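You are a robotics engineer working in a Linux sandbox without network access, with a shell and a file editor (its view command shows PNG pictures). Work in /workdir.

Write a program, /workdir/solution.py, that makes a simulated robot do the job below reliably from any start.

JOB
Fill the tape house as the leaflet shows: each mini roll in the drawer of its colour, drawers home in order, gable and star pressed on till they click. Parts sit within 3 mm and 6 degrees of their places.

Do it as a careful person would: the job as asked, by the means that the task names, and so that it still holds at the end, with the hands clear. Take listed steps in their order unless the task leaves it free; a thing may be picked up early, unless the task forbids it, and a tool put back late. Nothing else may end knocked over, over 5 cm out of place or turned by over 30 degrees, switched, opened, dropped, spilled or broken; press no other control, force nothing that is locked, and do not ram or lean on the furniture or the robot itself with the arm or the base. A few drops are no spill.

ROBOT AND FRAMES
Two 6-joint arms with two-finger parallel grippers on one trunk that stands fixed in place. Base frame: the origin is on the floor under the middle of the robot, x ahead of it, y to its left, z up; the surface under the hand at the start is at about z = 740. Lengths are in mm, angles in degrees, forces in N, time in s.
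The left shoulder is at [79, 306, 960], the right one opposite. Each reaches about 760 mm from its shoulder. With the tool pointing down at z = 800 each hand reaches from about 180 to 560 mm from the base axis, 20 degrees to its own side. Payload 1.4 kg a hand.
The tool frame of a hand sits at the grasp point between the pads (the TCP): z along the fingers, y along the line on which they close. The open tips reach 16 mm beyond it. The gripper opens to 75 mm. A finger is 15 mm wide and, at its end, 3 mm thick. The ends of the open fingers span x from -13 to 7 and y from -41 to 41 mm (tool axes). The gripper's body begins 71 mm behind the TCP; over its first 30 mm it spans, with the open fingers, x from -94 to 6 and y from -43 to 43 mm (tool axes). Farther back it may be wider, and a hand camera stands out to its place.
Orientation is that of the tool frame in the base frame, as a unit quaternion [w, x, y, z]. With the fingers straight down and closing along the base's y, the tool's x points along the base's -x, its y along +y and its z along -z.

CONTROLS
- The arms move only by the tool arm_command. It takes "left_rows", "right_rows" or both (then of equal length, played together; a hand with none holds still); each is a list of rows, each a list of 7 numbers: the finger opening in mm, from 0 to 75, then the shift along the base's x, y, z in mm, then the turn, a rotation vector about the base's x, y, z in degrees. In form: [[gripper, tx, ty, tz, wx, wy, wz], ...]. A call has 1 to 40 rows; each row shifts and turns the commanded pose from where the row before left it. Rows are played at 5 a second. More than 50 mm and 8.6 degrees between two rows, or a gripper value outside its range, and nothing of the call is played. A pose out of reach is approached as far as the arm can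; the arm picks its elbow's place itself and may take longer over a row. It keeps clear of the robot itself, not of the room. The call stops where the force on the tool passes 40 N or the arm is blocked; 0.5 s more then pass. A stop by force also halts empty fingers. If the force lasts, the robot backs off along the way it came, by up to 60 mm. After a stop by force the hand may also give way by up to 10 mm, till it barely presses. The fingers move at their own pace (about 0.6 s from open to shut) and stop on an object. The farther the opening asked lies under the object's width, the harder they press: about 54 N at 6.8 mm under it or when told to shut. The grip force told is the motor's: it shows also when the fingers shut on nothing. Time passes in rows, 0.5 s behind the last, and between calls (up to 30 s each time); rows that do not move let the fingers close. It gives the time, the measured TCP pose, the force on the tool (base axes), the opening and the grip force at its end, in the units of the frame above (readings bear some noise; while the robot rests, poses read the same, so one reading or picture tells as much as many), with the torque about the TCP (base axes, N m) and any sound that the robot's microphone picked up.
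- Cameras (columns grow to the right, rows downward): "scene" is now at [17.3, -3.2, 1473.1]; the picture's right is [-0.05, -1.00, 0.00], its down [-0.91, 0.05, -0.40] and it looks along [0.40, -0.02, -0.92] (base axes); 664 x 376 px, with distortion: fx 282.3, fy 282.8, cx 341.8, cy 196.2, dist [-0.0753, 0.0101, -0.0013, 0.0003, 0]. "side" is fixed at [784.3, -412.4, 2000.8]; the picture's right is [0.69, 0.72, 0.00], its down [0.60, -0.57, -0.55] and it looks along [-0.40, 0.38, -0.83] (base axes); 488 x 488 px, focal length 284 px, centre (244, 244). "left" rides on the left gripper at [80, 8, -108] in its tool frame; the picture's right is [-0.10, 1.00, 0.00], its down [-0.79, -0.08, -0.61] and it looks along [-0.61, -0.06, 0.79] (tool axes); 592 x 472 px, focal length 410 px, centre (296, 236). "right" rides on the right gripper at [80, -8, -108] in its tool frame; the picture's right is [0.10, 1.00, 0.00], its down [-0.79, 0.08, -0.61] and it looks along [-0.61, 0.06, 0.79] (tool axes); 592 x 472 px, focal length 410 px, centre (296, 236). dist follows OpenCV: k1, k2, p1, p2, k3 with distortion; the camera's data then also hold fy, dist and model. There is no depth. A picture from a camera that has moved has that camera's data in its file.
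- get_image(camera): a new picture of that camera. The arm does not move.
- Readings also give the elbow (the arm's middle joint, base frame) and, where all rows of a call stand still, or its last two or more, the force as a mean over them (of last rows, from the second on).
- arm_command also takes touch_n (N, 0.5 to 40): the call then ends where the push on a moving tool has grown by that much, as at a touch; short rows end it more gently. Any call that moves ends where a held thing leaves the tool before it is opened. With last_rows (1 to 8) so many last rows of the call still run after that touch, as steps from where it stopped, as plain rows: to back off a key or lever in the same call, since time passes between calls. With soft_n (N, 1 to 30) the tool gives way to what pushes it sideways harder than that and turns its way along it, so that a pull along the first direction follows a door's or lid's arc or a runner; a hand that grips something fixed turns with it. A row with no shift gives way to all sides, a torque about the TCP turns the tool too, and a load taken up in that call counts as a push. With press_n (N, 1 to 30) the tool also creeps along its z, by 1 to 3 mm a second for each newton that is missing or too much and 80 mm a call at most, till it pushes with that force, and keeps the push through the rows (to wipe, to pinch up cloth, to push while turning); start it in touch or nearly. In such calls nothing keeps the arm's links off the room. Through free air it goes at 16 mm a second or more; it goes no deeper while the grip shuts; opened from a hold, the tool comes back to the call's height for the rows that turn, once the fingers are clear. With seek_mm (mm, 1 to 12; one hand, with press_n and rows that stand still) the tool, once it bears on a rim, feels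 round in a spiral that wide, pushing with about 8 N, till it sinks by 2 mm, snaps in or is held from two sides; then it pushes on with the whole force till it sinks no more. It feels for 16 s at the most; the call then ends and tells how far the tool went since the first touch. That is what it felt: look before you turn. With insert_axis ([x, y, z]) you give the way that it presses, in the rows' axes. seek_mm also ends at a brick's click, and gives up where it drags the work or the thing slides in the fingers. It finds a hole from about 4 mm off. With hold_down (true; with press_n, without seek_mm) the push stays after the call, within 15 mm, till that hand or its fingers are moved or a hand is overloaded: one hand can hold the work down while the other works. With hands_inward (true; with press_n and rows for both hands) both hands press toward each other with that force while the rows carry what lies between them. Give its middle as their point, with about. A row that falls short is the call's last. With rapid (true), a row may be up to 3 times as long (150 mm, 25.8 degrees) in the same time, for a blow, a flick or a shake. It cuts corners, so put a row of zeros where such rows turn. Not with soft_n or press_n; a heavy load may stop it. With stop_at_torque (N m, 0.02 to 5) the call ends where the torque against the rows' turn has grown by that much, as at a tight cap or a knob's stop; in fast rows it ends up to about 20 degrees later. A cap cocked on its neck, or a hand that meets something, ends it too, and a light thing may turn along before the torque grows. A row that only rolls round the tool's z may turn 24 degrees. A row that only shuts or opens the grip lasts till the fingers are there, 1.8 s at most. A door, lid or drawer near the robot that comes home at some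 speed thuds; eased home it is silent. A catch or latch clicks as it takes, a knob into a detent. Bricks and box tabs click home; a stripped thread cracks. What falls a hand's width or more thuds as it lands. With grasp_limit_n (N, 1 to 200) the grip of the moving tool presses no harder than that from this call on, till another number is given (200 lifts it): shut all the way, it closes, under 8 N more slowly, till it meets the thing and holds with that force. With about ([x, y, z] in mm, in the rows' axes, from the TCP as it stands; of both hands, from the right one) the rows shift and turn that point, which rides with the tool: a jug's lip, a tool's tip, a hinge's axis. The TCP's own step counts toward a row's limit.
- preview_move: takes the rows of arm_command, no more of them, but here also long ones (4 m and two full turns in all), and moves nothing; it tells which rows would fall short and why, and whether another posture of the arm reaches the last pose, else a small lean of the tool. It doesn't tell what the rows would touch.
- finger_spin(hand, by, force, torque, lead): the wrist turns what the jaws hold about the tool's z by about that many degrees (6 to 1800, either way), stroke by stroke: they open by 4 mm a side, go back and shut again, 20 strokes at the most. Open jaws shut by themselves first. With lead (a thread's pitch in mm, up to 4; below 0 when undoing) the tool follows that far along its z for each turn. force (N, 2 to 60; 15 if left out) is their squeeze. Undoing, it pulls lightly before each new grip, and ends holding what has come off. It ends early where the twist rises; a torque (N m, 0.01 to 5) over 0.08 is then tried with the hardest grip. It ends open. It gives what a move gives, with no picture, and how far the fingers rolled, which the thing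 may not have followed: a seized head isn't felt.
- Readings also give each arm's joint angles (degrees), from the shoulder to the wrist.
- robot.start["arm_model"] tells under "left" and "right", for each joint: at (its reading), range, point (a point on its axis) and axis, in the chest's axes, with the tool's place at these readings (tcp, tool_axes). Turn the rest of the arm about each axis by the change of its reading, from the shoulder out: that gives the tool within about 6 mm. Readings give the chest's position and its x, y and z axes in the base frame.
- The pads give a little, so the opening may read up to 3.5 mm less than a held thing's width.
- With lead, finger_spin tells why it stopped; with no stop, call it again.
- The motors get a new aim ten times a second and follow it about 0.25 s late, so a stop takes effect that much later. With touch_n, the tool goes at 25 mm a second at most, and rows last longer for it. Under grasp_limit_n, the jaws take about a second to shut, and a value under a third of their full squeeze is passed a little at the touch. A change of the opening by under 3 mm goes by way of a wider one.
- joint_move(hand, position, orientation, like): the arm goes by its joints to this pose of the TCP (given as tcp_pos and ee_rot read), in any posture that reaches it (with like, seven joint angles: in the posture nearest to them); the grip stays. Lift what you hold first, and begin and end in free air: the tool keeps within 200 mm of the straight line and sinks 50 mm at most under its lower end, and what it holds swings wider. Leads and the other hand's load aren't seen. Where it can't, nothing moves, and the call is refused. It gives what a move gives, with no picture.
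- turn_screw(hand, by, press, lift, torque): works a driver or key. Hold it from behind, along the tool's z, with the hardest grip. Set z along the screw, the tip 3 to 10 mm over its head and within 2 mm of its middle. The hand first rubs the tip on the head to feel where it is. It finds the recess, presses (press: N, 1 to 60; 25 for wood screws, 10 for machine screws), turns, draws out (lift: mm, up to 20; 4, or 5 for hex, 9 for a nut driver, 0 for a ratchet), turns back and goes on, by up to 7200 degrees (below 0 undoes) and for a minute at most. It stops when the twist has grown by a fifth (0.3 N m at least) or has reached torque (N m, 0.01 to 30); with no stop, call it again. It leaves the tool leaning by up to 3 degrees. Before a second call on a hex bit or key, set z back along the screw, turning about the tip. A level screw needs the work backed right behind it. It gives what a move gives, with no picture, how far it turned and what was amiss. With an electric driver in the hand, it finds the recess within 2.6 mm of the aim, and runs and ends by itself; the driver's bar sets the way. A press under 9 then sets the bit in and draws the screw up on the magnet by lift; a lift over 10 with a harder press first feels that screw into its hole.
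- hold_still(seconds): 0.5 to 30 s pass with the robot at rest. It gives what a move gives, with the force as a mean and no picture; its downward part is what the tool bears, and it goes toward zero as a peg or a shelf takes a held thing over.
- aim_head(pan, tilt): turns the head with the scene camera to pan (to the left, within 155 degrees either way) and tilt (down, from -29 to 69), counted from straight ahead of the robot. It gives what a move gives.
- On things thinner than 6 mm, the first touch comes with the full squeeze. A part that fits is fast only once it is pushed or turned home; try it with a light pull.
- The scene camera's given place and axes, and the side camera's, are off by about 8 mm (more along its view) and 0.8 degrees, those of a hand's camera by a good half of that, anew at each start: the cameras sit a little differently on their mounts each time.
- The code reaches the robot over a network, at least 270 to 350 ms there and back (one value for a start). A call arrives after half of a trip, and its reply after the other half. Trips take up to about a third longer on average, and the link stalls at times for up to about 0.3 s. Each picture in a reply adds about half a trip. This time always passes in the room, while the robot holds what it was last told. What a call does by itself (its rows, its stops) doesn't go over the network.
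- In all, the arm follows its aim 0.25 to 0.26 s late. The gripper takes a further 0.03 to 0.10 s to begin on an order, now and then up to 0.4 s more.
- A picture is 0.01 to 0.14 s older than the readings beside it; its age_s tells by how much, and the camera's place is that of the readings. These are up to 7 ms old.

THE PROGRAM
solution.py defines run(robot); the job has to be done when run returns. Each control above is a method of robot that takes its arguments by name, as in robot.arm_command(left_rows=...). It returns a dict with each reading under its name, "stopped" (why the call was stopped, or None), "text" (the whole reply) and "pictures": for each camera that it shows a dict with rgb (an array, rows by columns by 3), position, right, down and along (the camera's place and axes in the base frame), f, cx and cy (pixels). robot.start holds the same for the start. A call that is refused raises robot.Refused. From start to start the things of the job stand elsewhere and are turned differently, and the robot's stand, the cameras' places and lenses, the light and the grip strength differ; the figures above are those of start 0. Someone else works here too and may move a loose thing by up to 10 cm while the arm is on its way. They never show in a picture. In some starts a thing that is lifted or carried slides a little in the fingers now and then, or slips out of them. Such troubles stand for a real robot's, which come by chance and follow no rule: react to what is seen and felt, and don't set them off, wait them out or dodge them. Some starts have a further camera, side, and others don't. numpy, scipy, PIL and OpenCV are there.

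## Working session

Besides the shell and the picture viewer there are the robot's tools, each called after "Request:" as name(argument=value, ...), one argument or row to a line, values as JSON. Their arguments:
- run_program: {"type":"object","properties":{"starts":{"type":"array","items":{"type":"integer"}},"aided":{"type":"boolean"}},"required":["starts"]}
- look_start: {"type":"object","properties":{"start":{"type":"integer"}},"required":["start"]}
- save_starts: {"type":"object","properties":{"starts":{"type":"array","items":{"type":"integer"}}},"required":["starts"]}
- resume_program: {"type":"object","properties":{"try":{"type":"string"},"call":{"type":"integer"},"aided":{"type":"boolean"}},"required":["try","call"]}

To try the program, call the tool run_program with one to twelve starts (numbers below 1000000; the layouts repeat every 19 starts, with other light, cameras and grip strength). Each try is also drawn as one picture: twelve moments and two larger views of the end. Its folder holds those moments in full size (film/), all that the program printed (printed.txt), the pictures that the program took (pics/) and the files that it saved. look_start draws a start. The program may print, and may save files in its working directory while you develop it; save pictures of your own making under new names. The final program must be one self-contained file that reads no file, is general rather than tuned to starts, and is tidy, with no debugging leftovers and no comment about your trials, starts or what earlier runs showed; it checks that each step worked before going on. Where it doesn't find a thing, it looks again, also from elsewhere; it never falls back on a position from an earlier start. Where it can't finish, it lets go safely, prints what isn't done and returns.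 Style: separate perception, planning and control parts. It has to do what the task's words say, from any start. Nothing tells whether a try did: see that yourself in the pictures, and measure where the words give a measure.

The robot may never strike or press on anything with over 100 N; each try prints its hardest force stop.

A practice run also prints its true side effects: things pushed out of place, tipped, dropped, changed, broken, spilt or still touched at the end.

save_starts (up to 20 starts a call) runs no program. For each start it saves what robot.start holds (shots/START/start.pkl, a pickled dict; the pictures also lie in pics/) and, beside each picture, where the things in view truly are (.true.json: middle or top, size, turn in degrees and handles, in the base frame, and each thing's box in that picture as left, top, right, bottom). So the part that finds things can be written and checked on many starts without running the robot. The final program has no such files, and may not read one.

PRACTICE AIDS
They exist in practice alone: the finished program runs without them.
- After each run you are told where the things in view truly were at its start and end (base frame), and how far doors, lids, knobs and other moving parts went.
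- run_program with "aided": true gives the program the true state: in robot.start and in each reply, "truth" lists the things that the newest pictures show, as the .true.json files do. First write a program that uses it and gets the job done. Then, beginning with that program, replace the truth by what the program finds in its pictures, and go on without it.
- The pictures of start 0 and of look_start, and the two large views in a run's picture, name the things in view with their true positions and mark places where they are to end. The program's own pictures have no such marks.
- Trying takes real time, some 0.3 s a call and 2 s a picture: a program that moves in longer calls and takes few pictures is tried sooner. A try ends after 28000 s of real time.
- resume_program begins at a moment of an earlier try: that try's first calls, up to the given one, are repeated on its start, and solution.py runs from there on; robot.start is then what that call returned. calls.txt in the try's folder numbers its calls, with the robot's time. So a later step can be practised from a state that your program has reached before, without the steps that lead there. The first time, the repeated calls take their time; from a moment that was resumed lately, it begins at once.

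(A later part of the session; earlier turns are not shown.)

Request:
run_program(
  starts=[58,59,60,62,63,65,66,70,71,72,73,74],
  aided=true,
)

```text
start 58: the program ran to its end; ended at 1041 s after 585 calls; force stops 0; side effects: none; picture: runs/023_start58/film.png
truly, at the start (base frame, mm): plywood house middle [538.0, -48.0, 787.0], turned -90.0 degrees; little drawer middle [443.0, -83.0, 753.0], turned -95.0 degrees; mini roll middle [496.0, 242.0, 747.0], turned 84.0 degrees; little drawer middle [450.0, 379.0, 753.0], turned 141.0 degrees; mini roll middle [409.0, -529.0, 747.0], turned 137.0 degrees; little drawer middle [753.0, -482.0, 753.0], turned -178.0 degrees; mini roll middle [351.0, -79.0, 747.0], turned 45.0 degrees; little drawer middle [533.0, 118.0, 753.0], turned -108.0 degrees; mini roll middle [578.0, 465.0, 747.0], turned -171.0 degrees; little drawer middle [291.0, -187.0, 753.0], turned 123.0 degrees; mini roll middle [586.0, -430.0, 747.0], turned 91.0 degrees; little drawer middle [668.0, -29.0, 753.0], turned -31.0 degrees; mini roll middle [368.0, 240.0, 747.0], turned -116.0 degrees; little drawer middle [376.0, 99.0, 753.0], turned 76.0 degrees; mini roll middle [667.0, -180.0, 747.0], turned 63.0 degrees; little drawer middle [376.0, -290.0, 753.0], turned -30.0 degrees
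truly, at the end (base frame, mm): plywood house middle [497.0, 15.0, 787.0], turned -92.0 degrees; little drawer middle [475.0, 95.0, 808.0], turned -92.0 degrees; little drawer middle [473.0, 42.0, 808.0], turned -92.0 degrees; mini roll middle [480.0, 41.0, 807.0], turned -179.0 degrees; little drawer middle [472.0, -10.0, 808.0], turned -92.0 degrees; little drawer middle [469.0, -63.0, 808.0], turned -92.0 degrees; little drawer middle [476.0, 96.0, 777.0], turned -92.0 degrees; little drawer middle [474.0, 43.0, 777.0], turned -92.0 degrees; little drawer middle [295.0, 298.0, 753.0], turned -90.0 degrees; mini roll middle [667.0, -180.0, 747.0], turned 63.0 degrees; little drawer middle [376.0, -290.0, 753.0], turned -30.0 degrees; mini roll middle [427.0, -175.0, 747.0], turned 43.0 degrees; gable middle [632.0, 250.0, 786.0], turned -91.0 degrees; star middle [565.0, -324.0, 782.0], turned -113.0 degrees; star block middle [565.0, -324.0, 749.0], turned -113.0 degrees
Stopped, as the orange drawer does not show where it should. Not done: the orange roll and drawer; the purple roll and drawer; the pink roll and drawer; the gable; putting the gable's rest back; the star; putting the star's block back; the last check; taking the hands away.
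calls 585 t 1040.6 cpu 95

start 59: the program ran to its end; ended at 1576 s after 866 calls; force stops 0; side effects: none; picture: runs/023_start59/film.png
truly, at the start (base frame, mm): plywood house middle [493.0, -89.0, 787.0], turned -90.0 degrees; little drawer middle [753.0, -357.0, 753.0], turned 167.0 degrees; mini roll middle [352.0, 157.0, 747.0], turned 130.0 degrees; little drawer middle [513.0, 98.0, 753.0], turned 73.0 degrees; mini roll middle [556.0, -425.0, 747.0], turned 24.0 degrees; little drawer middle [539.0, -305.0, 753.0], turned -44.0 degrees; mini roll middle [458.0, 399.0, 747.0], turned -55.0 degrees; little drawer middle [752.0, 283.0, 753.0], turned -164.0 degrees; mini roll middle [463.0, 288.0, 747.0], turned -58.0 degrees; little drawer middle [334.0, -389.0, 753.0], turned -37.0 degrees; mini roll middle [591.0, -82.0, 747.0], turned -48.0 degrees; little drawer middle [349.0, 19.0, 753.0], turned 64.0 degrees; mini roll middle [393.0, 92.0, 747.0], turned 29.0 degrees; little drawer middle [545.0, 323.0, 753.0], turned -34.0 degrees; mini roll middle [306.0, -158.0, 747.0], turned 19.0 degrees; little drawer middle [603.0, -558.0, 753.0], turned -18.0 degrees
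truly, at the end (base frame, mm): plywood house middle [493.0, 21.0, 787.0], turned -90.0 degrees; little drawer middle [468.0, 100.0, 808.0], turned -90.0 degrees; mini roll middle [476.0, 101.0, 807.0], turned 67.0 degrees; little drawer middle [468.0, 47.0, 808.0], turned -90.0 degrees; mini roll middle [474.0, 47.0, 807.0], turned 81.0 degrees; little drawer middle [468.0, -6.0, 808.0], turned -90.0 degrees; mini roll middle [474.0, -6.0, 807.0], turned -115.0 degrees; little drawer middle [468.0, -58.0, 808.0], turned -90.0 degrees; mini roll middle [473.0, -60.0, 807.0], turned -18.0 degrees; little drawer middle [468.0, 101.0, 777.0], turned -90.0 degrees; mini roll middle [476.0, 101.0, 775.0], turned -125.0 degrees; little drawer middle [468.0, 47.0, 777.0], turned -90.0 degrees; mini roll middle [475.0, 48.0, 775.0], turned -13.0 degrees; little drawer middle [468.0, -6.0, 777.0], turned -90.0 degrees; mini roll middle [475.0, -6.0, 775.0], turned 73.0 degrees; little drawer middle [469.0, -59.0, 777.0], turned -90.0 degrees
The tape house is filled, and the gable and the star have clicked home.
calls 866 t 1575.6 cpu 156

start 60: the program ran to its end; ended at 1427 s after 795 calls; force stops 0; side effects: none; picture: runs/023_start60/film.png
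truly, at the start (base frame, mm): plywood house middle [440.0, 14.0, 787.0], turned 0.0 degrees; little drawer middle [598.0, -319.0, 753.0], turned 40.0 degrees; mini roll middle [475.0, 264.0, 747.0], turned 91.0 degrees; little drawer middle [526.0, 401.0, 753.0], turned 1.0 degrees; mini roll middle [447.0, -563.0, 747.0], turned -155.0 degrees; little drawer middle [385.0, -387.0, 753.0], turned -95.0 degrees; mini roll middle [647.0, 120.0, 747.0], turned -176.0 degrees; little drawer middle [307.0, 119.0, 753.0], turned 31.0 degrees; mini roll middle [415.0, 128.0, 747.0], turned -56.0 degrees; little drawer middle [574.0, -487.0, 753.0], turned 49.0 degrees; mini roll middle [623.0, -84.0, 747.0], turned -158.0 degrees; little drawer middle [753.0, 184.0, 753.0], turned -86.0 degrees; mini roll middle [534.0, 228.0, 747.0], turned 27.0 degrees; little drawer middle [270.0, 358.0, 753.0], turned -51.0 degrees; mini roll middle [694.0, -363.0, 747.0], turned -4.0 degrees; little drawer middle [329.0, -239.0, 753.0], turned -83.0 degrees
truly, at the end (base frame, mm): plywood house middle [503.0, 27.0, 787.0], turned -91.0 degrees; little drawer middle [480.0, 107.0, 808.0], turned -91.0 degrees; little drawer middle [478.0, 54.0, 808.0], turned -91.0 degrees; little drawer middle [477.0, 1.0, 808.0], turned -91.0 degrees; little drawer middle [476.0, -53.0, 808.0], turned -91.0 degrees; little drawer middle [480.0, 107.0, 777.0], turned -91.0 degrees; little drawer middle [479.0, 54.0, 777.0], turned -91.0 degrees; little drawer middle [477.0, 1.0, 777.0], turned -91.0 degrees; little drawer middle [476.0, -52.0, 777.0], turned -91.0 degrees; gable middle [488.0, 27.0, 865.0], turned -91.0 degrees; star middle [488.0, 27.0, 928.0], turned -91.0 degrees
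The tape house is filled, and the gable and the star have clicked home.
calls 795 t 1426.5 cpu 124

start 62: the program ran to its end; ended at 1266 s after 705 calls; force stops 0; side effects: none; picture: runs/023_start62/film.png
truly, at the start (base frame, mm): plywood house middle [551.0, -44.0, 787.0], turned -84.0 degrees; little drawer middle [674.0, -507.0, 753.0], turned 115.0 degrees; mini roll middle [309.0, 247.0, 747.0], turned 150.0 degrees; little drawer middle [443.0, 11.0, 753.0], turned -28.0 degrees; mini roll middle [464.0, -282.0, 747.0], turned -57.0 degrees; little drawer middle [586.0, -479.0, 753.0], turned 83.0 degrees; mini roll middle [585.0, 124.0, 747.0], turned -120.0 degrees; little drawer middle [520.0, 281.0, 753.0], turned 20.0 degrees; mini roll middle [335.0, 172.0, 747.0], turned -49.0 degrees; little drawer middle [431.0, -512.0, 753.0], turned -86.0 degrees; mini roll middle [554.0, -398.0, 747.0], turned -133.0 degrees; little drawer middle [303.0, 64.0, 753.0], turned -123.0 degrees; mini roll middle [395.0, 358.0, 747.0], turned -127.0 degrees; little drawer middle [490.0, 170.0, 753.0], turned -150.0 degrees; mini roll middle [625.0, -401.0, 747.0], turned -160.0 degrees; little drawer middle [480.0, -399.0, 753.0], turned 92.0 degrees
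truly, at the end (base frame, mm): plywood house middle [453.0, 17.0, 787.0], turned 88.0 degrees; little drawer middle [475.0, -63.0, 808.0], turned 87.0 degrees; little drawer middle [477.0, -10.0, 808.0], turned 88.0 degrees; little drawer middle [479.0, 43.0, 808.0], turned 88.0 degrees; little drawer middle [481.0, 95.0, 808.0], turned 88.0 degrees; little drawer middle [367.0, 100.0, 753.0], turned -92.0 degrees; mini roll middle [374.0, 99.0, 751.0], turned -159.0 degrees; little drawer middle [292.0, -202.0, 753.0], turned -91.0 degrees; mini roll middle [395.0, 358.0, 747.0], turned -127.0 degrees; little drawer middle [489.0, 394.0, 753.0], turned -90.0 degrees; mini roll middle [562.0, -425.0, 747.0], turned 151.0 degrees; little drawer middle [480.0, -399.0, 753.0], turned 92.0 degrees; mini roll middle [447.0, -175.0, 747.0], turned 133.0 degrees; gable middle [658.0, 250.0, 786.0], turned -90.0 degrees; star middle [722.0, -309.0, 782.0], turned -105.0 degrees
Stopped, as the house does not show where it should. Not done: the blue roll and drawer; the orange roll and drawer; the purple roll and drawer; the pink roll and drawer; the gable; putting the gable's rest back; the star; putting the star's block back; the last check; taking the hands away.
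calls 705 t 1265.5 cpu 122

start 63: the program ran to its end; ended at 1480 s after 829 calls; force stops 0; side effects: none; picture: runs/023_start63/film.png
truly, at the start (base frame, mm): plywood house middle [456.0, 120.0, 787.0], turned 27.0 degrees; little drawer middle [591.0, -156.0, 753.0], turned -101.0 degrees; mini roll middle [459.0, 560.0, 747.0], turned 23.0 degrees; little drawer middle [703.0, 85.0, 753.0], turned -7.0 degrees; mini roll middle [409.0, -37.0, 747.0], turned 99.0 degrees; little drawer middle [507.0, -57.0, 753.0], turned -106.0 degrees; mini roll middle [581.0, 613.0, 747.0], turned -87.0 degrees; little drawer middle [434.0, 425.0, 753.0], turned -102.0 degrees; mini roll middle [624.0, 112.0, 747.0], turned 6.0 degrees; little drawer middle [691.0, -267.0, 753.0], turned 142.0 degrees; mini roll middle [345.0, -107.0, 747.0], turned -68.0 degrees; little drawer middle [593.0, 281.0, 753.0], turned 89.0 degrees; mini roll middle [466.0, 349.0, 747.0], turned 36.0 degrees; little drawer middle [323.0, 270.0, 753.0], turned -165.0 degrees; mini roll middle [402.0, -230.0, 747.0], turned -27.0 degrees; little drawer middle [320.0, -274.0, 753.0], turned 34.0 degrees
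truly, at the end (base frame, mm): plywood house middle [469.0, 25.0, 787.0], turned -96.0 degrees; little drawer middle [452.0, 106.0, 808.0], turned -96.0 degrees; little drawer middle [447.0, 53.0, 808.0], turned -96.0 degrees; little drawer middle [441.0, 1.0, 808.0], turned -95.0 degrees; little drawer middle [436.0, -52.0, 808.0], turned -96.0 degrees; little drawer middle [452.0, 107.0, 777.0], turned -96.0 degrees; little drawer middle [447.0, 53.0, 777.0], turned -96.0 degrees; little drawer middle [442.0, 1.0, 777.0], turned -96.0 degrees; little drawer middle [436.0, -52.0, 777.0], turned -96.0 degrees; gable middle [454.0, 27.0, 865.0], turned -96.0 degrees; star middle [454.0, 27.0, 928.0], turned -96.0 degrees
The tape house is filled, and the gable and the star have clicked home.
calls 829 t 1480.1 cpu 132

start 65: the program ran to its end; ended at 445 s after 224 calls; force stops 0; side effects: none; picture: runs/023_start65/film.png
truly, at the start (base frame, mm): plywood house middle [428.0, -89.0, 787.0], turned 151.0 degrees; little drawer middle [509.0, -434.0, 753.0], turned 120.0 degrees; mini roll middle [457.0, 278.0, 747.0], turned 16.0 degrees; little drawer middle [549.0, 313.0, 753.0], turned -17.0 degrees; mini roll middle [765.0, -299.0, 747.0], turned -177.0 degrees; little drawer middle [502.0, -574.0, 753.0], turned 64.0 degrees; mini roll middle [647.0, 78.0, 747.0], turned 174.0 degrees; little drawer middle [316.0, 369.0, 753.0], turned -3.0 degrees; mini roll middle [591.0, -59.0, 747.0], turned 166.0 degrees; little drawer middle [641.0, -400.0, 753.0], turned -75.0 degrees; mini roll middle [757.0, -481.0, 747.0], turned -120.0 degrees; little drawer middle [617.0, -200.0, 753.0], turned -123.0 degrees; mini roll middle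 [443.0, 129.0, 747.0], turned 72.0 degrees; little drawer middle [412.0, 421.0, 753.0], turned 142.0 degrees; mini roll middle [636.0, -577.0, 747.0], turned 123.0 degrees; little drawer middle [368.0, -258.0, 753.0], turned -153.0 degrees
truly, at the end (base frame, mm): plywood house middle [499.0, 12.0, 787.0], turned -92.0 degrees; little drawer middle [478.0, 93.0, 808.0], turned -92.0 degrees; mini roll middle [485.0, 92.0, 807.0], turned -28.0 degrees; little drawer middle [549.0, 313.0, 753.0], turned -17.0 degrees; little drawer middle [502.0, -574.0, 753.0], turned 64.0 degrees; mini roll middle [647.0, 78.0, 747.0], turned 174.0 degrees; little drawer middle [316.0, 369.0, 753.0], turned -3.0 degrees; mini roll middle [436.0, -226.0, 747.0], turned 165.0 degrees; little drawer middle [641.0, -400.0, 753.0], turned -75.0 degrees; mini roll middle [536.0, -499.0, 747.0], turned -125.0 degrees; little drawer middle [617.0, -200.0, 753.0], turned -123.0 degrees; mini roll middle [409.0, 222.0, 747.0], turned 74.0 degrees; little drawer middle [412.0, 421.0, 753.0], turned 142.0 degrees; mini roll middle [636.0, -577.0, 747.0], turned 123.0 degrees; little drawer middle [368.0, -258.0, 753.0], turned -153.0 degrees; mini roll middle [393.0, -357.0, 747.0], turned 74.0 degrees
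Stopped, as there is no way to get at the white roll. Not done: the white roll and drawer; the green roll and drawer; the yellow roll and drawer; the blue roll and drawer; the orange roll and drawer; the purple roll and drawer; the pink roll and drawer; the gable; putting the gable's rest back; the star; putting the star's block back; the last check; taking the hands away.
calls 224 t 445.0 cpu 60

start 66: the program ran to its end; ended at 1714 s after 918 calls; force stops 0; side effects: none; picture: runs/023_start66/film.png
truly, at the start (base frame, mm): plywood house middle [425.0, -76.0, 787.0], turned -179.0 degrees; little drawer middle [516.0, -343.0, 753.0], turned -151.0 degrees; mini roll middle [384.0, 83.0, 747.0], turned 99.0 degrees; little drawer middle [556.0, 63.0, 753.0], turned 81.0 degrees; mini roll middle [441.0, -490.0, 747.0], turned 18.0 degrees; little drawer middle [625.0, -263.0, 753.0], turned 172.0 degrees; mini roll middle [624.0, -64.0, 747.0], turned 30.0 degrees; little drawer middle [517.0, 268.0, 753.0], turned -73.0 degrees; mini roll middle [406.0, 152.0, 747.0], turned 57.0 degrees; little drawer middle [668.0, -503.0, 753.0], turned 40.0 degrees; mini roll middle [372.0, -245.0, 747.0], turned 150.0 degrees; little drawer middle [311.0, 210.0, 753.0], turned -23.0 degrees; mini roll middle [404.0, 447.0, 747.0], turned -91.0 degrees; little drawer middle [773.0, 218.0, 753.0], turned -80.0 degrees; mini roll middle [456.0, -177.0, 747.0], turned 38.0 degrees; little drawer middle [294.0, -370.0, 753.0], turned 144.0 degrees
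truly, at the end (base frame, mm): plywood house middle [502.0, 8.0, 787.0], turned -93.0 degrees; little drawer middle [482.0, 89.0, 808.0], turned -93.0 degrees; little drawer middle [479.0, 36.0, 808.0], turned -93.0 degrees; little drawer middle [476.0, -17.0, 808.0], turned -93.0 degrees; little drawer middle [473.0, -70.0, 808.0], turned -93.0 degrees; little drawer middle [482.0, 89.0, 777.0], turned -93.0 degrees; little drawer middle [479.0, 36.0, 777.0], turned -93.0 degrees; little drawer middle [477.0, -17.0, 777.0], turned -93.0 degrees; little drawer middle [474.0, -71.0, 777.0], turned -93.0 degrees; gable middle [487.0, 9.0, 865.0], turned -93.0 degrees; star middle [487.0, 9.0, 928.0], turned -92.0 degrees; star block middle [535.0, -206.0, 749.0], turned -84.0 degrees
The tape house is filled, and the gable and the star have clicked home.
calls 918 t 1714.0 cpu 159

start 70: the program ran to its end; ended at 1452 s after 837 calls; force stops 0; side effects: none; picture: runs/023_start70/film.png
truly, at the start (base frame, mm): plywood house middle [558.0, 30.0, 787.0], turned 94.0 degrees; little drawer middle [451.0, 110.0, 753.0], turned -146.0 degrees; mini roll middle [480.0, 193.0, 747.0], turned 93.0 degrees; little drawer middle [773.0, 327.0, 753.0], turned -105.0 degrees; mini roll middle [463.0, -171.0, 747.0], turned -48.0 degrees; little drawer middle [662.0, -376.0, 753.0], turned -57.0 degrees; mini roll middle [691.0, 503.0, 747.0], turned -166.0 degrees; little drawer middle [508.0, 356.0, 753.0], turned -7.0 degrees; mini roll middle [363.0, 285.0, 747.0], turned 17.0 degrees; little drawer middle [387.0, -295.0, 753.0], turned 174.0 degrees; mini roll middle [620.0, -217.0, 747.0], turned 170.0 degrees; little drawer middle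 [352.0, 43.0, 753.0], turned 179.0 degrees; mini roll middle [407.0, 213.0, 747.0], turned 119.0 degrees; little drawer middle [389.0, 409.0, 753.0], turned -88.0 degrees; mini roll middle [533.0, -253.0, 747.0], turned -98.0 degrees; little drawer middle [370.0, -460.0, 753.0], turned -9.0 degrees
truly, at the end (base frame, mm): plywood house middle [495.0, 7.0, 787.0], turned -93.0 degrees; little drawer middle [474.0, 88.0, 808.0], turned -93.0 degrees; little drawer middle [471.0, 35.0, 808.0], turned -93.0 degrees; little drawer middle [469.0, -18.0, 808.0], turned -93.0 degrees; mini roll middle [473.0, -19.0, 807.0], turned 115.0 degrees; little drawer middle [466.0, -71.0, 808.0], turned -93.0 degrees; mini roll middle [473.0, -73.0, 807.0], turned 59.0 degrees; little drawer middle [474.0, 89.0, 777.0], turned -93.0 degrees; little drawer middle [471.0, 35.0, 777.0], turned -93.0 degrees; mini roll middle [477.0, 34.0, 775.0], turned 101.0 degrees; little drawer middle [469.0, -18.0, 777.0], turned -93.0 degrees; little drawer middle [466.0, -71.0, 777.0], turned -93.0 degrees; gable middle [480.0, 8.0, 865.0], turned -93.0 degrees; star middle [480.0, 8.0, 928.0], turned -93.0 degrees; gable rest middle [606.0, 368.0, 748.0], turned -85.0 degrees
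The tape house is filled, and the gable and the star have clicked home.
calls 837 t 1451.5 cpu 135

start 71: the program ran to its end; ended at 1575 s after 851 calls; force stops 0; side effects: none; picture: runs/023_start71/film.png
truly, at the start (base frame, mm): plywood house middle [538.0, -48.0, 787.0], turned -90.0 degrees; little drawer middle [420.0, -110.0, 753.0], turned 36.0 degrees; mini roll middle [551.0, 116.0, 747.0], turned 116.0 degrees; little drawer middle [499.0, 252.0, 753.0], turned -78.0 degrees; mini roll middle [245.0, -240.0, 747.0], turned 53.0 degrees; little drawer middle [551.0, -453.0, 753.0], turned 159.0 degrees; mini roll middle [656.0, -17.0, 747.0], turned -56.0 degrees; little drawer middle [413.0, 86.0, 753.0], turned 75.0 degrees; mini roll middle [423.0, -19.0, 747.0], turned 145.0 degrees; little drawer middle [462.0, -216.0, 753.0], turned -84.0 degrees; mini roll middle [714.0, -331.0, 747.0], turned -100.0 degrees; little drawer middle [599.0, 468.0, 753.0], turned -110.0 degrees; mini roll middle [443.0, 183.0, 747.0], turned 4.0 degrees; little drawer middle [296.0, 175.0, 753.0], turned -14.0 degrees; mini roll middle [382.0, -489.0, 747.0], turned 134.0 degrees; little drawer middle [570.0, -233.0, 753.0], turned 2.0 degrees
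truly, at the end (base frame, mm): plywood house middle [500.0, 30.0, 787.0], turned -91.0 degrees; little drawer middle [476.0, 110.0, 808.0], turned -91.0 degrees; mini roll middle [482.0, 110.0, 807.0], turned 79.0 degrees; little drawer middle [476.0, 57.0, 808.0], turned -91.0 degrees; mini roll middle [482.0, 56.0, 807.0], turned 119.0 degrees; little drawer middle [475.0, 4.0, 808.0], turned -91.0 degrees; mini roll middle [481.0, 4.0, 807.0], turned 20.0 degrees; little drawer middle [475.0, -49.0, 808.0], turned -91.0 degrees; mini roll middle [481.0, -50.0, 807.0], turned -177.0 degrees; little drawer middle [477.0, 110.0, 777.0], turned -91.0 degrees; mini roll middle [482.0, 111.0, 775.0], turned -81.0 degrees; little drawer middle [476.0, 57.0, 777.0], turned -91.0 degrees; mini roll middle [483.0, 59.0, 775.0], turned -32.0 degrees; little drawer middle [475.0, 3.0, 777.0], turned -91.0 degrees; mini roll middle [480.0, 3.0, 775.0], turned -145.0 degrees; little drawer middle [475.0, -50.0, 777.0], turned -91.0 degrees
The tape house is filled, and the gable and the star have clicked home.
calls 851 t 1575.0 cpu 148

start 72: the program ran to its end; ended at 1624 s after 885 calls; force stops 0; side effects: none; picture: runs/023_start72/film.png
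truly, at the start (base frame, mm): plywood house middle [362.0, -35.0, 787.0], turned 118.0 degrees; little drawer middle [555.0, -252.0, 753.0], turned 80.0 degrees; mini roll middle [563.0, 60.0, 747.0], turned 4.0 degrees; little drawer middle [644.0, -34.0, 753.0], turned 41.0 degrees; mini roll middle [617.0, -123.0, 747.0], turned 92.0 degrees; little drawer middle [523.0, -149.0, 753.0], turned -125.0 degrees; mini roll middle [406.0, 327.0, 747.0], turned -19.0 degrees; little drawer middle [787.0, 224.0, 753.0], turned 106.0 degrees; mini roll middle [755.0, 312.0, 747.0], turned 133.0 degrees; little drawer middle [299.0, -453.0, 753.0], turned 76.0 degrees; mini roll middle [501.0, -70.0, 747.0], turned -133.0 degrees; little drawer middle [490.0, 135.0, 753.0], turned -10.0 degrees; mini roll middle [349.0, 140.0, 747.0], turned -42.0 degrees; little drawer middle [327.0, 283.0, 753.0], turned -172.0 degrees; mini roll middle [445.0, -228.0, 747.0], turned -45.0 degrees; little drawer middle [346.0, -237.0, 753.0], turned 44.0 degrees
truly, at the end (base frame, mm): plywood house middle [495.0, 23.0, 787.0], turned -92.0 degrees; little drawer middle [473.0, 103.0, 808.0], turned -92.0 degrees; little drawer middle [471.0, 51.0, 808.0], turned -92.0 degrees; little drawer middle [469.0, -3.0, 808.0], turned -92.0 degrees; little drawer middle [468.0, -55.0, 808.0], turned -92.0 degrees; little drawer middle [473.0, 104.0, 777.0], turned -92.0 degrees; little drawer middle [471.0, 50.0, 777.0], turned -92.0 degrees; little drawer middle [470.0, -3.0, 777.0], turned -92.0 degrees; little drawer middle [468.0, -56.0, 777.0], turned -92.0 degrees; gable middle [480.0, 24.0, 865.0], turned -92.0 degrees; star middle [480.0, 24.0, 928.0], turned -92.0 degrees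; star block middle [552.0, -354.0, 749.0], turned -74.0 degrees
The tape house is filled, and the gable and the star have clicked home.
calls 885 t 1624.0 cpu 148

start 73: the program ran to its end; ended at 1782 s after 965 calls; force stops 0; side effects: none; picture: runs/023_start73/film.png
truly, at the start (base frame, mm): plywood house middle [533.0, 36.0, 787.0], turned -90.0 degrees; little drawer middle [421.0, -328.0, 753.0], turned -132.0 degrees; mini roll middle [286.0, 476.0, 747.0], turned -157.0 degrees; little drawer middle [299.0, 142.0, 753.0], turned -161.0 degrees; mini roll middle [433.0, -143.0, 747.0], turned -153.0 degrees; little drawer middle [394.0, -468.0, 753.0], turned -107.0 degrees; mini roll middle [434.0, 137.0, 747.0], turned -175.0 degrees; little drawer middle [661.0, 5.0, 753.0], turned 138.0 degrees; mini roll middle [407.0, 71.0, 747.0], turned -125.0 degrees; little drawer middle [546.0, -438.0, 753.0], turned -167.0 degrees; mini roll middle [680.0, 150.0, 747.0], turned 25.0 degrees; little drawer middle [364.0, 368.0, 753.0], turned -92.0 degrees; mini roll middle [725.0, 265.0, 747.0], turned 125.0 degrees; little drawer middle [475.0, 440.0, 753.0], turned 60.0 degrees; mini roll middle [659.0, -183.0, 747.0], turned 6.0 degrees; little drawer middle [666.0, -263.0, 753.0], turned 158.0 degrees
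truly, at the end (base frame, mm): plywood house middle [516.0, 17.0, 787.0], turned -93.0 degrees; little drawer middle [496.0, 97.0, 808.0], turned -93.0 degrees; mini roll middle [504.0, 97.0, 807.0], turned 132.0 degrees; little drawer middle [493.0, 44.0, 808.0], turned -93.0 degrees; little drawer middle [490.0, -8.0, 808.0], turned -93.0 degrees; little drawer middle [487.0, -61.0, 808.0], turned -94.0 degrees; little drawer middle [496.0, 97.0, 777.0], turned -93.0 degrees; little drawer middle [493.0, 45.0, 777.0], turned -93.0 degrees; little drawer middle [490.0, -9.0, 777.0], turned -93.0 degrees; little drawer middle [487.0, -62.0, 777.0], turned -93.0 degrees; gable middle [501.0, 17.0, 865.0], turned -93.0 degrees; star middle [501.0, 17.0, 928.0], turned -93.0 degrees; gable rest middle [615.0, 402.0, 748.0], turned -95.0 degrees
The tape house is filled, and the gable and the star have clicked home.
calls 965 t 1782.1 cpu 187

start 74: the program ran to its end; ended at 1661 s after 920 calls; force stops 0; side effects: none; picture: runs/023_start74/film.png
truly, at the start (base frame, mm): plywood house middle [542.0, 83.0, 787.0], turned -95.0 degrees; little drawer middle [515.0, -355.0, 753.0], turned 24.0 degrees; mini roll middle [499.0, 314.0, 747.0], turned -69.0 degrees; little drawer middle [378.0, 78.0, 753.0], turned 157.0 degrees; mini roll middle [308.0, -169.0, 747.0], turned -157.0 degrees; little drawer middle [566.0, -98.0, 753.0], turned 155.0 degrees; mini roll middle [268.0, 124.0, 747.0], turned -177.0 degrees; little drawer middle [377.0, 314.0, 753.0], turned -54.0 degrees; mini roll middle [563.0, 277.0, 747.0], turned 105.0 degrees; little drawer middle [567.0, -456.0, 753.0], turned 111.0 degrees; mini roll middle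 [425.0, -86.0, 747.0], turned 113.0 degrees; little drawer middle [665.0, 95.0, 753.0], turned -179.0 degrees; mini roll middle [460.0, 398.0, 747.0], turned 92.0 degrees; little drawer middle [801.0, 297.0, 753.0], turned -29.0 degrees; mini roll middle [713.0, -281.0, 747.0], turned 56.0 degrees; little drawer middle [623.0, -206.0, 753.0], turned 67.0 degrees
truly, at the end (base frame, mm): plywood house middle [498.0, 12.0, 787.0], turned -89.0 degrees; little drawer middle [472.0, 91.0, 808.0], turned -89.0 degrees; mini roll middle [478.0, 92.0, 807.0], turned -77.0 degrees; little drawer middle [473.0, 38.0, 808.0], turned -89.0 degrees; mini roll middle [478.0, 39.0, 807.0], turned -142.0 degrees; little drawer middle [474.0, -15.0, 808.0], turned -89.0 degrees; mini roll middle [479.0, -16.0, 807.0], turned 161.0 degrees; little drawer middle [474.0, -68.0, 808.0], turned -89.0 degrees; mini roll middle [481.0, -69.0, 807.0], turned 84.0 degrees; little drawer middle [473.0, 92.0, 777.0], turned -89.0 degrees; mini roll middle [477.0, 93.0, 775.0], turned 138.0 degrees; little drawer middle [473.0, 38.0, 777.0], turned -89.0 degrees; mini roll middle [481.0, 39.0, 775.0], turned 38.0 degrees; little drawer middle [474.0, -15.0, 777.0], turned -89.0 degrees; mini roll middle [479.0, -14.0, 775.0], turned 98.0 degrees; little drawer middle [475.0, -68.0, 777.0], turned -89.0 degrees
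The tape house is filled, and the gable and the star have clicked home.
calls 920 t 1660.3 cpu 164
```

```bash
cd /workdir/dev; for d in ../runs/023_*; do echo "== $d"; grep '!!' $d/notes.txt | cut -c1-110 | head -14; done; python3 q3.py 023
```

```text
== ../runs/023_start58
[548 969] !! the orange drawer does not show where it should
[557 985] !! the orange drawer does not show where it should
[566 1002] !! the orange drawer does not show where it should
[575 1019] !! the orange drawer does not show where it should
[584 1036] !! the orange drawer does not show where it should
== ../runs/023_start59
[582 1057] !! the orange drawer catches on the house
[604 1090] !! the orange drawer does not show where it should
== ../runs/023_start60
== ../runs/023_start62
[323 549] !! the white drawer catches on the house
[583 1011] !! the blue drawer catches on the house
[596 1036] !! the house has moved
[643 1138] !! the house does not show where it should
[680 1216] !! the house cannot be found
[697 1249] !! the house does not show where it should
== ../runs/023_start63
[629 1106] !! the pink roll does not come over its drawer
== ../runs/023_start65
[39 76] !! the white roll does not show where it should
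[44 86] !! the white roll does not show where it should
[49 96] !! the white roll does not show where it should
[57 109] !! the white roll does not show where it should
[64 121] !! the white roll does not show where it should
[204 390] !! the white roll does not show where it should
[211 404] !! the white roll does not show where it should
[223 431] !! there is no way to get at the white roll
[223 431] !! there is no way to get at the white roll
[223 431] !! there is no way to get at the white roll
== ../runs/023_start66
[635 1178] !! the orange drawer catches on the house
== ../runs/023_start70
== ../runs/023_start71
[480 884] !! the blue roll does not come over its drawer
== ../runs/023_start72
== ../runs/023_start73
[62 127] !! the house has moved
[115 231] !! the house does not show where it should
[226 443] !! the red drawer does not show where it should
[283 541] !! the white roll does not show where it should
[313 604] !! the white roll cannot be found
[820 1514] !! the left arm stopped: stopped in row 7 (left hand): the held thing left the tool; the commanded 
[841 1558] !! a pose is out of reach
== ../runs/023_start74
[68 124] !! the orange drawer has moved
[72 128] !! the orange drawer has moved
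[77 134] !! the orange drawer does not show where it should
[85 155] !! the orange drawer does not show where it should
[93 166] !! the orange drawer does not show where it should
[556 998] !! the orange drawer has moved
[674 1201] !! the purple roll does not show where it should
[679 1208] !! the purple roll does not show where it should
023_start73 966 [(820, 'stopped in row 7 (left hand): the held thing left the tool; the commanded pose is now the ', '')]
```

```bash
cd /workdir/dev; awk -F'[][ ]' '$2>=505 && $2<=566' ../runs/023_start58/notes.txt | cut -c1-150; SC=1.0 python3 sh1.py ../runs/023_start58 545 547 548 551
```

```text
[506 900]    str err [-1.5  0.7 -0.7  0.3  0.3 -0.1] w33.6 
[507 900]    see orange roll 0.61/0.93 m0 [ 0.  -0.5  0.5  0.7 -0.  -0. ]
[507 900] drop_in left orange drawer
[509 903]    see orange drawer 0.58/0.71 m0 orange roll 0.66/0.93 m0 [ 0.  -0.4  0.5  0.9 -0.  -0. ]
[510 906]    str err [ 0.8 -0.4 -2.   0.3 -0.2  0.1] w33.6 
[511 906]    see orange drawer 0.56/0.69 m0 orange roll 0.62/0.93 m0 [ 0.  -0.4  0.6  0.9  0.  -0. ]
[512 908]    nudge [-1.1  0.9 -3.3] -> [ 0.4 -1.8  1. ] J [1, 2, 3, 4, 5, 6]
[513 908]    see orange drawer 0.63/0.66 m0 orange roll 0.62/0.93 m0 [-0.  -0.4  0.6  1.   0.   0. ]
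[514 910]    nudge [-0.1 -1.1  0.6] -> [ 0.4 -0.9 -0.2] J [1, 2, 3, 4, 5, 6]
[515 910]    see orange drawer 0.59/0.66 m0 orange roll 0.64/0.93 m0 [-0.  -0.3  0.7  1.   0.1 -0. ]
[515 910] release left
[517 913]    str err [ 0.2  1.9 -0.9 -0.1  0.1  0.3] w49.6 
[518 913]    see orange drawer 0.63/1.00 m0 orange roll 0.66/0.92 m0 [-0.6 -0.4  0.   0.   0.   0. ]
[518 913]    off_aim [-0.6 -0.4]
[518 913] pick left orange drawer Grasp(w48 tilt33)
[520 918]    see orange drawer 0.35/0.93 m0
[521 921]    str err [ 0.1 -0.7  0.5  0.1 -0.1 -0.3] w67.6 
[522 921]    see orange drawer 0.40/1.00 m0
[522 921] clasp left orange drawer Grasp(w48 tilt33)
[524 925]    str err [ 0.3  1.6  0.1 -0.  -0.1  0.1] w47.2 
[525 925]    see orange drawer 0.54/0.88 m0 [ 1.1 -0.   0.2  0.   0.8 -0. ]
[525 925] run
[527 928]    see house 0.61/0.47 m0 orange drawer 0.59/0.88 m0 [ 1.2 -0.   0.3  0.   0.6 -0.1]
[528 931]    str err [-0.5  2.3 -1.7  0.2  0.1  0.1] w47.2 
[529 931]    see house 0.56/0.50 m0 orange drawer 0.61/0.87 m0 [ 1.2 -0.   0.3  0.   0.6 -0.1]
[530 933]    nudge [-0.3  2.1 -1.8] -> [ 0.4 -0.1 -0.8] J [1, 2, 3, 4, 5, 6]
[531 933]    see house 0.54/0.48 m0 orange drawer 0.60/0.88 m0 [ 1.2 -0.   0.3  0.   0.5 -0.1]
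[532 936]    str err [-2.2  0.9 -2.   0.4  0.2  0.1] w47.2 
[533 936]    see house 0.58/0.51 m0 orange drawer 0.59/0.88 m0 [ 1.1  0.   0.3  0.   0.5 -0.1]
[533 936]    feel (5.0, 1.0, 4.5, 4.0) -> 2.5 [4.2 2. ]
[534 938]    str err [-0.2 -1.1  1.2 -0.5 -0.1 -0.5] w47.2 
[535 938]    see house 0.57/0.51 m0 orange drawer 0.59/0.88 m0 [ 1.2  0.   0.3  0.   0.5 -0.2]
[535 938]    feel (5.0, 1.0, -2.0, -1.0) -> 5.2 [0.2 0.7]
[536 946]    str err [-2.1 -0.5  1.   0.1 -0.  -0.4] w47.2 
[537 946]    see house 0.65/0.53 m0 orange drawer 0.53/0.70 m0 [ 1.1  0.   0.3  0.   0.5 -0.2]
[537 946]    feel (16.0, 0.35, -1.0, -0.5) -> 13.6 [0.3 0.4]
[538 951]    str err [ 0.2  0.7 -0.1  0.  -0.3 -0.1] w47.2 
[539 951]    see house 0.68/0.50 m0 orange drawer 0.53/0.58 m0 [ 1.   0.   0.3  0.   0.5 -0.2]
[539 951]    feel (25.0, 0.0, 0.75, 0.5) -> 26.3 [0.4 0.3]
[539 951] release left
[540 954] push_home left house orange drawer
[541 958]    str err [ 0.7 -0.5 -0.1 -0.5  0.1 -0.4] w60.4 
[543 960]    see house 0.61/0.62 m0
[544 964]    str err [-6.   2.  -2.4  0.8  0.6 -0.1] w26.6 
[545 966]    str err [ 0.3 -0.2 -0.5  0.4 -0.1 -0. ] w26.6 
[546 969]    str err [-0.2  2.1 -1.9  0.5 -0.1  0.2] w69.9 
[548 969] !! the orange drawer does not show where it should
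[548 969]    see house 0.68/0.52 m5 orange drawer None m0 [0. 0. 0. 0. 0. 0.]
[548 969] find house
[550 973] stow orange
[550 973] push_home left house orange drawer
[552 977]    see house 0.62/0.67 m0
[553 980]    str err [-5.5 -0.5 -1.   0.1  0.1 -0.4] w26.3 
[554 982]    str err [ 0.9 -0.8  1.2 -0.2 -0.1 -0.2] w26.4 
[555 985]    str err [-1.1 -0.4 -1.3 -0.2  0.   0.1] w70.2 
[557 985] !! the orange drawer does not show where it should
[557 985]    see house 0.71/0.53 m5 orange drawer None m0 [0. 0. 0. 0. 0. 0.]
[557 985] find house
[559 989] stow orange
[559 989] push_home left house orange drawer
[561 994]    see house 0.62/0.65 m0
[562 997]    str err [-4.4 -0.1 -1.9  0.5  0.5 -0.3] w26.4 
[563 999]    str err [ 2.3 -0.8  1.5 -0.  -0.1 -0.3] w26.4 
[564 1002]    str err [ 1.3 -0.1 -0.5 -0.2 -0.1  0.2] w70.0 
[566 1002] !! the orange drawer does not show where it should
[566 1002]    see house 0.69/0.54 m5 orange drawer None m0 [0. 0. 0. 0. 0. 0.]
[566 1002] find house
547 [('roll', 'orange', None, 0), ('roll', 'green', None, 0), ('roll', 'red', None, 0), ('roll', 'pink', None, 0), ('roll', 'purple', None, 0), ('roll', 'yellow', None, 0), ('drawer', 'white', np.float64(0.61), 0), ('drawer', 'red', np.float64(0.74), 0), ('house', None, np.float64(0.67), 0), ("gable's rest", None, None, 0), ('gable', None, None, 0), ('drawer', 'yellow', None, 0), ('drawer', 'orange', None, 0), ('leaflet', None, None, 0), ('roll', 'white', None, 0), ('roll', 'blue', None, np.int64(1)), ('drawer', 'blue', np.float64(0.39), 0), ('drawer', 'green', None, 0), ("star's block", None, np.float64(0.46), 0), ('star', None, np.float64(0.44), 0)]
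548 [('roll', 'orange', None, 0), ('roll', 'green', None, 0), ('roll', 'red', None, 0), ('roll', 'pink', None, 0), ('roll', 'purple', None, 0), ('roll', 'yellow', None, 0), ('drawer', 'white', np.float64(0.58), 0), ('drawer', 'red', None, 0), ('house', None, np.float64(0.68), 0), ("gable's rest", None, None, 0), ('gable', None, None, 0), ('drawer', 'yellow', None, 0), ('drawer', 'orange', None, 0), ('leaflet', None, None, 0), ('roll', 'white', None, 0), ('roll', 'blue', None, np.int64(1)), ('drawer', 'blue', np.float64(0.41), 0), ('drawer', 'green', None, 0), ("star's block", None, np.float64(0.46), 0), ('star', None, np.float64(0.49), 0)]
```

View /workdir/v/a.png

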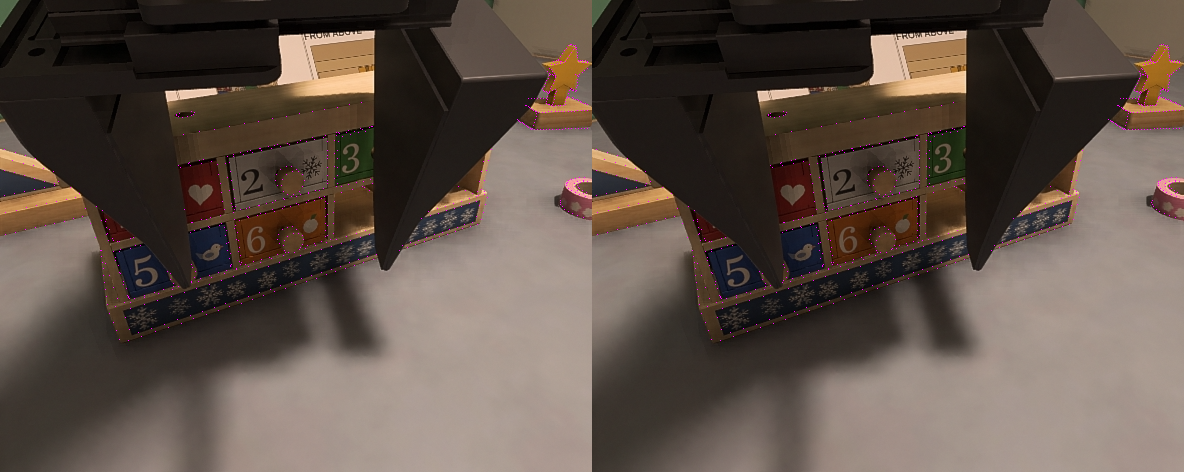

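```bash
cd /workdir/dev; cat > s6.py <<'E'
# s6.py run 'thing' calls... : all Sightings tried for a thing at these calls, with crops
from replay import *
import lib
run=sys.argv[1];name=sys.argv[2];ns=[int(a) for a in sys.argv[3:] if a.isdigit()];ims=[]
def setup(G):
    fo=G['World'].follow;S=G['Sighting'];log=[]
    class S2(S):
        def __init__(s,*a): S.__init__(s,*a);log.append(s)
    G['Sighting']=S2
    def follow(W,view,thing):
        log.clear();r=fo(W,view,thing)
        if str(thing)==name and G['R'].n in ns and log:
            print(G['R'].n,['%.2f/%.2f n%d b%.2f d%.0f %s'%(s.support,s.share,len(s.shown),s.balance,s.distance,G['to_step'](G['inverse'](s.guess)@s.pose).round(1)) for s in log],bool(thing.sighting),view.tint(log[0]) if thing.shape.paint is not None else '')
            s=log[-1];p=view.picture;px=p.pixels(G['carry'](s.pose,s.shape.points[s.shown]));c=px.mean(0);h=max(np.abs(px-c).max()*1.35,25);k=240/h
            M=np.array([[-k,0,240+k*c[0]],[0,-k,240+k*c[1]]]);im=cv2.warpAffine(p.rgb[...,::-1].copy(),M,(480,480),flags=cv2.INTER_CUBIC);im=cv2.convertScaleAbs(im,alpha=min(3,235/np.percentile(im,97)))
            for q,w in zip(px,s.weights if len(s.weights)==len(px) else np.zeros(len(px))): cv2.circle(im,tuple((M@[*q,1]).astype(int)),2,(0,int(255*w),int(255*(1-w))),-1)
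            cv2.putText(im,str(G['R'].n),(3,16),0,.6,(0,255,255),2);ims.append(im)
        return r
    G['World'].follow=follow
G=replay(run,max(ns)+1,src='/workdir/solution.py' if '-n' in sys.argv else None,setup=setup,quiet=True)
lib.tile(ims,min(len(ims),int(os.environ.get('COLS',3))))
E
python3 s6.py ../runs/023_start58 'orange drawer' 520 522 539 547 556 565
```

```text
520 ['0.35/0.93 n137 b0.28 d176 [-0.2 -0.5 -0.2  0.  -0.1  0.2]', '0.46/0.93 n137 b0.48 d176 [-0.5 -0.8 -0.5 -0.  -0.1 -0.3]'] True [0.5 0.6]
522 ['0.40/1.00 n132 b0.40 d161 [-0.  -0.2 -0.7 -0.  -0.1  0. ]', '0.40/1.00 n132 b0.39 d161 [ 0.  -0.3 -0.6 -0.  -0.1 -0.6]'] True [0.5 0.6]
539 ['0.53/0.58 n76 b0.40 d162 [-0.  0.  0. -0.  0. -0.]', '0.55/0.57 n74 b0.46 d162 [-1.  -0.1  0.5 -0.  -0.2  0.1]'] True [0.5 0.5]
```

View /workdir/v/a.png

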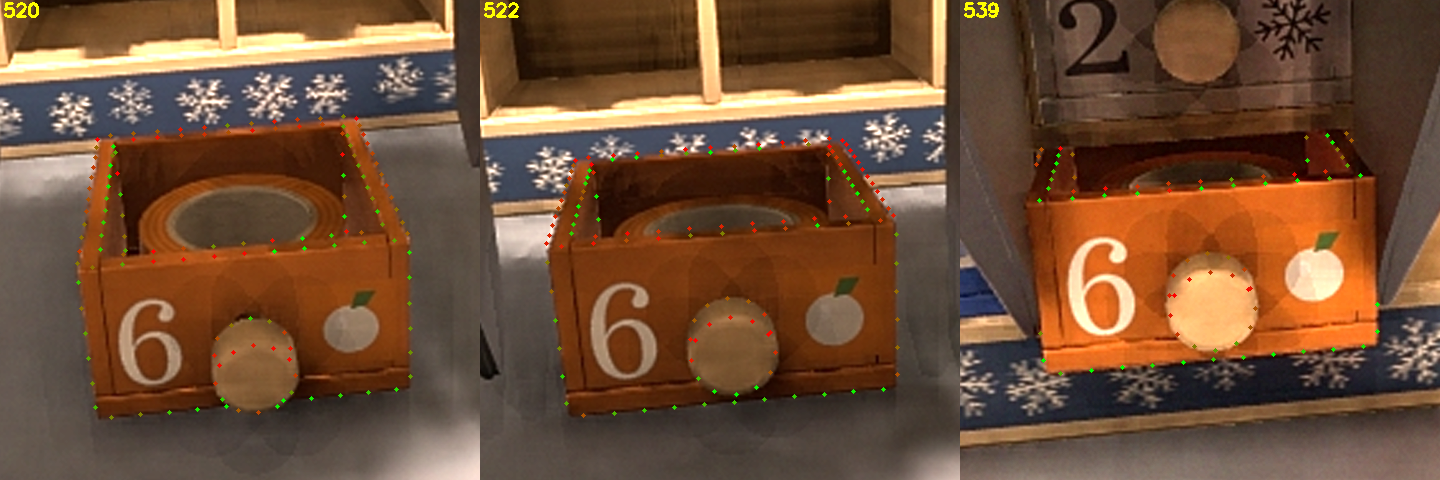

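```bash
cd /workdir/dev; ./e <<'E'
sub('50','''        for thing in sorted(self.things, key=sizes.get, reverse=True)[:10]:
''','''        for thing in sorted(self.things, key=sizes.get, reverse=True):
''')
E
awk -F'[][ ]' '$2>=520 && $2<=660' ../runs/023_start62/notes.txt | grep -v -e 'str err' -e nudge | cut -c1-150 | tail -75
```

```text
[545 947]    see house 0.53/0.45 m0 blue drawer 0.43/0.84 m0 [-0.7 -0.   1.3 -0.1  1.5  0. ]
[545 947]    feel (5.0, 1.0, 4.5, 4.0) -> 3.4 [4.7 0.5]
[547 950]    see house 0.49/0.43 m0 blue drawer 0.47/0.84 m0 [-0.8 -0.   1.4 -0.1  1.5  0. ]
[547 950]    feel (5.0, 1.0, -2.0, -1.0) -> 5.3 [0.3 0.4]
[549 955]    see house 0.57/0.31 m0 blue drawer 0.51/0.76 m0 [-1.3 -0.1  1.7  0.   0.4  0.3]
[549 955]    feel (16.0, 0.35, -1.0, -0.5) -> 8.4 [0.9 0.6]
[551 958]    see house 0.49/0.33 m0 blue drawer 0.45/0.88 m0 [-1.1 -0.1  1.6  0.   0.7  0.3]
[553 963]    see house 0.52/0.43 m0 blue drawer 0.44/0.92 m0 [-1.1 -0.1  1.6  0.1  0.8  0.3]
[555 965]    see house 0.54/0.43 m0 blue drawer 0.47/0.91 m0 [-1.1 -0.1  1.6  0.1  0.8  0.3]
[557 968]    see house 0.52/0.43 m0 blue drawer 0.46/0.91 m0 [-1.2 -0.1  1.6  0.1  0.8  0.3]
[557 968]    feel (5.0, 1.0, 4.5, 4.0) -> 0.7 [6.1 0.3]
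[559 970]    see house 0.50/0.46 m0 blue drawer 0.45/0.91 m0 [-1.2 -0.1  1.6  0.1  0.8  0.4]
[561 973]    see house 0.51/0.42 m0 blue drawer 0.48/0.91 m0 [-1.2 -0.1  1.6  0.1  0.8  0.4]
[563 975]    see house 0.52/0.44 m0 blue drawer 0.46/0.91 m0 [-1.2 -0.1  1.6  0.1  0.8  0.4]
[565 978]    see house 0.54/0.43 m0 blue drawer 0.54/0.91 m0 [-1.2 -0.1  1.6  0.1  0.8  0.4]
[565 978]    feel (5.0, 1.0, 4.5, 4.0) -> 6.3 [3.4 1.4]
[567 981]    see house 0.53/0.41 m0 blue drawer 0.47/0.91 m0 [-1.2 -0.1  1.6  0.1  0.8  0.4]
[567 981]    feel (5.0, 1.0, -2.0, -1.0) -> 5.8 [0.2 0.8]
[569 987]    see house 0.58/0.33 m0 blue drawer 0.44/0.81 m0 [-1.2 -0.1  1.6  0.1  0.8  0.4]
[569 987]    feel (16.0, 0.35, -1.0, -0.5) -> 6.6 [0.4 0.3]
[571 990]    see house 0.46/0.34 m0 blue drawer 0.44/0.91 m0 [-1.2 -0.1  1.6  0.1  0.8  0.4]
[573 995]    see house 0.50/0.44 m0 blue drawer 0.44/0.91 m0 [-1.2 -0.1  1.6  0.1  0.8  0.4]
[575 997]    see house 0.55/0.44 m0 blue drawer 0.45/0.91 m0 [-1.2 -0.1  1.6  0.1  0.9  0.4]
[577 1000]    see house 0.54/0.44 m0 blue drawer 0.47/0.91 m0 [-1.3 -0.1  1.6  0.1  0.9  0.4]
[577 1000]    feel (5.0, 1.0, 4.5, 4.0) -> 5.0 [6.4 3.2]
[579 1003]    see house 0.51/0.42 m0 blue drawer 0.45/0.91 m0 [-1.3 -0.1  1.6  0.1  0.9  0.4]
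[579 1003]    feel (5.0, 1.0, -2.0, -1.0) -> 3.6 [0.1 0.7]
[581 1008]    see house 0.60/0.34 m0 blue drawer 0.43/0.80 m0 [-1.3 -0.1  1.6  0.1  0.8  0.4]
[581 1008]    feel (16.0, 0.35, -1.0, -0.5) -> 7.0 [0.2 0.3]
[583 1011]    see house 0.45/0.37 m0 blue drawer 0.44/0.90 m0 [-1.3 -0.1  1.6  0.1  0.8  0.4]
[583 1011] !! the blue drawer catches on the house
[585 1015] set_down right
[588 1019] release right
[591 1022]    see blue drawer 0.43/0.93 m0
[591 1022] stow blue
[591 1022] slide house Move(left c2 w56 tilt15 tw0@1 -> [440.  20.] yaw0 [])
[594 1033]    see house 0.56/0.64 m0
[596 1036]    see house 0.62/0.79 m0
[596 1036] !! the house has moved
[597 1040] stow blue
[597 1040] carry_out blue drawer Move(left c40 w48 tilt15 tw0@0 -> [375. 250.] yaw0 [])
[597 1040] pick left blue drawer Grasp(w48 tilt15)
[599 1046]    see blue drawer 0.66/0.95 m0
[601 1049]    see blue drawer 0.64/0.93 m0
[603 1051]    see blue drawer 0.63/0.93 m0
[603 1051] clasp left blue drawer Grasp(w48 tilt15)
[606 1056]    see blue drawer 0.65/0.90 m0 [-0.5 -0.1  1.5  0.  -1.6  0. ]
[606 1056] set_down left
[609 1062] release left
[612 1065]    see blue drawer 0.64/1.00 m0
[612 1065] slide house Move(left c122 w56 tilt15 tw0@-1 -> [461.  56.] yaw-60 [])
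[614 1072]    see house 0.55/0.64 m0
[616 1075]    see house 0.64/0.79 m0
[616 1075] clasp left house Grasp(w56 tilt15)
[619 1089] release left
[622 1092]    see house 0.52/0.64 m0
[622 1092] slide house Move(right c5 w56 tilt30 tw0@-2 -> [440.  20.] yaw0 [])
[625 1102]    see house 0.58/0.49 m0
[627 1104]    see house 0.66/0.49 m0
[627 1104] clasp right house Grasp(w56 tilt30)
[629 1113] release right
[632 1117]    see house 0.58/0.50 m0
[632 1117]    off_aim [0.2 0.2]
[632 1117] pick left blue drawer Grasp(w48 tilt33)
[635 1127]    see blue drawer 0.52/0.93 m0
[637 1130]    see blue drawer 0.55/1.00 m0
[637 1130] clasp left blue drawer Grasp(w48 tilt33)
[640 1135]    see blue drawer 0.50/0.92 m0 [ 0.6 -0.1  1.1  0.1  0.8 -0.1]
[640 1135] run
[643 1138] !! the house does not show where it should
[643 1138]    see house None m7 blue drawer 0.53/0.91 m0 [ 0.8 -0.1  1.1  0.2  0.5 -0.2]
[645 1143] set_down left
[648 1148] release left
[651 1152]    see blue drawer 0.61/0.94 m0
[651 1152] find house
```

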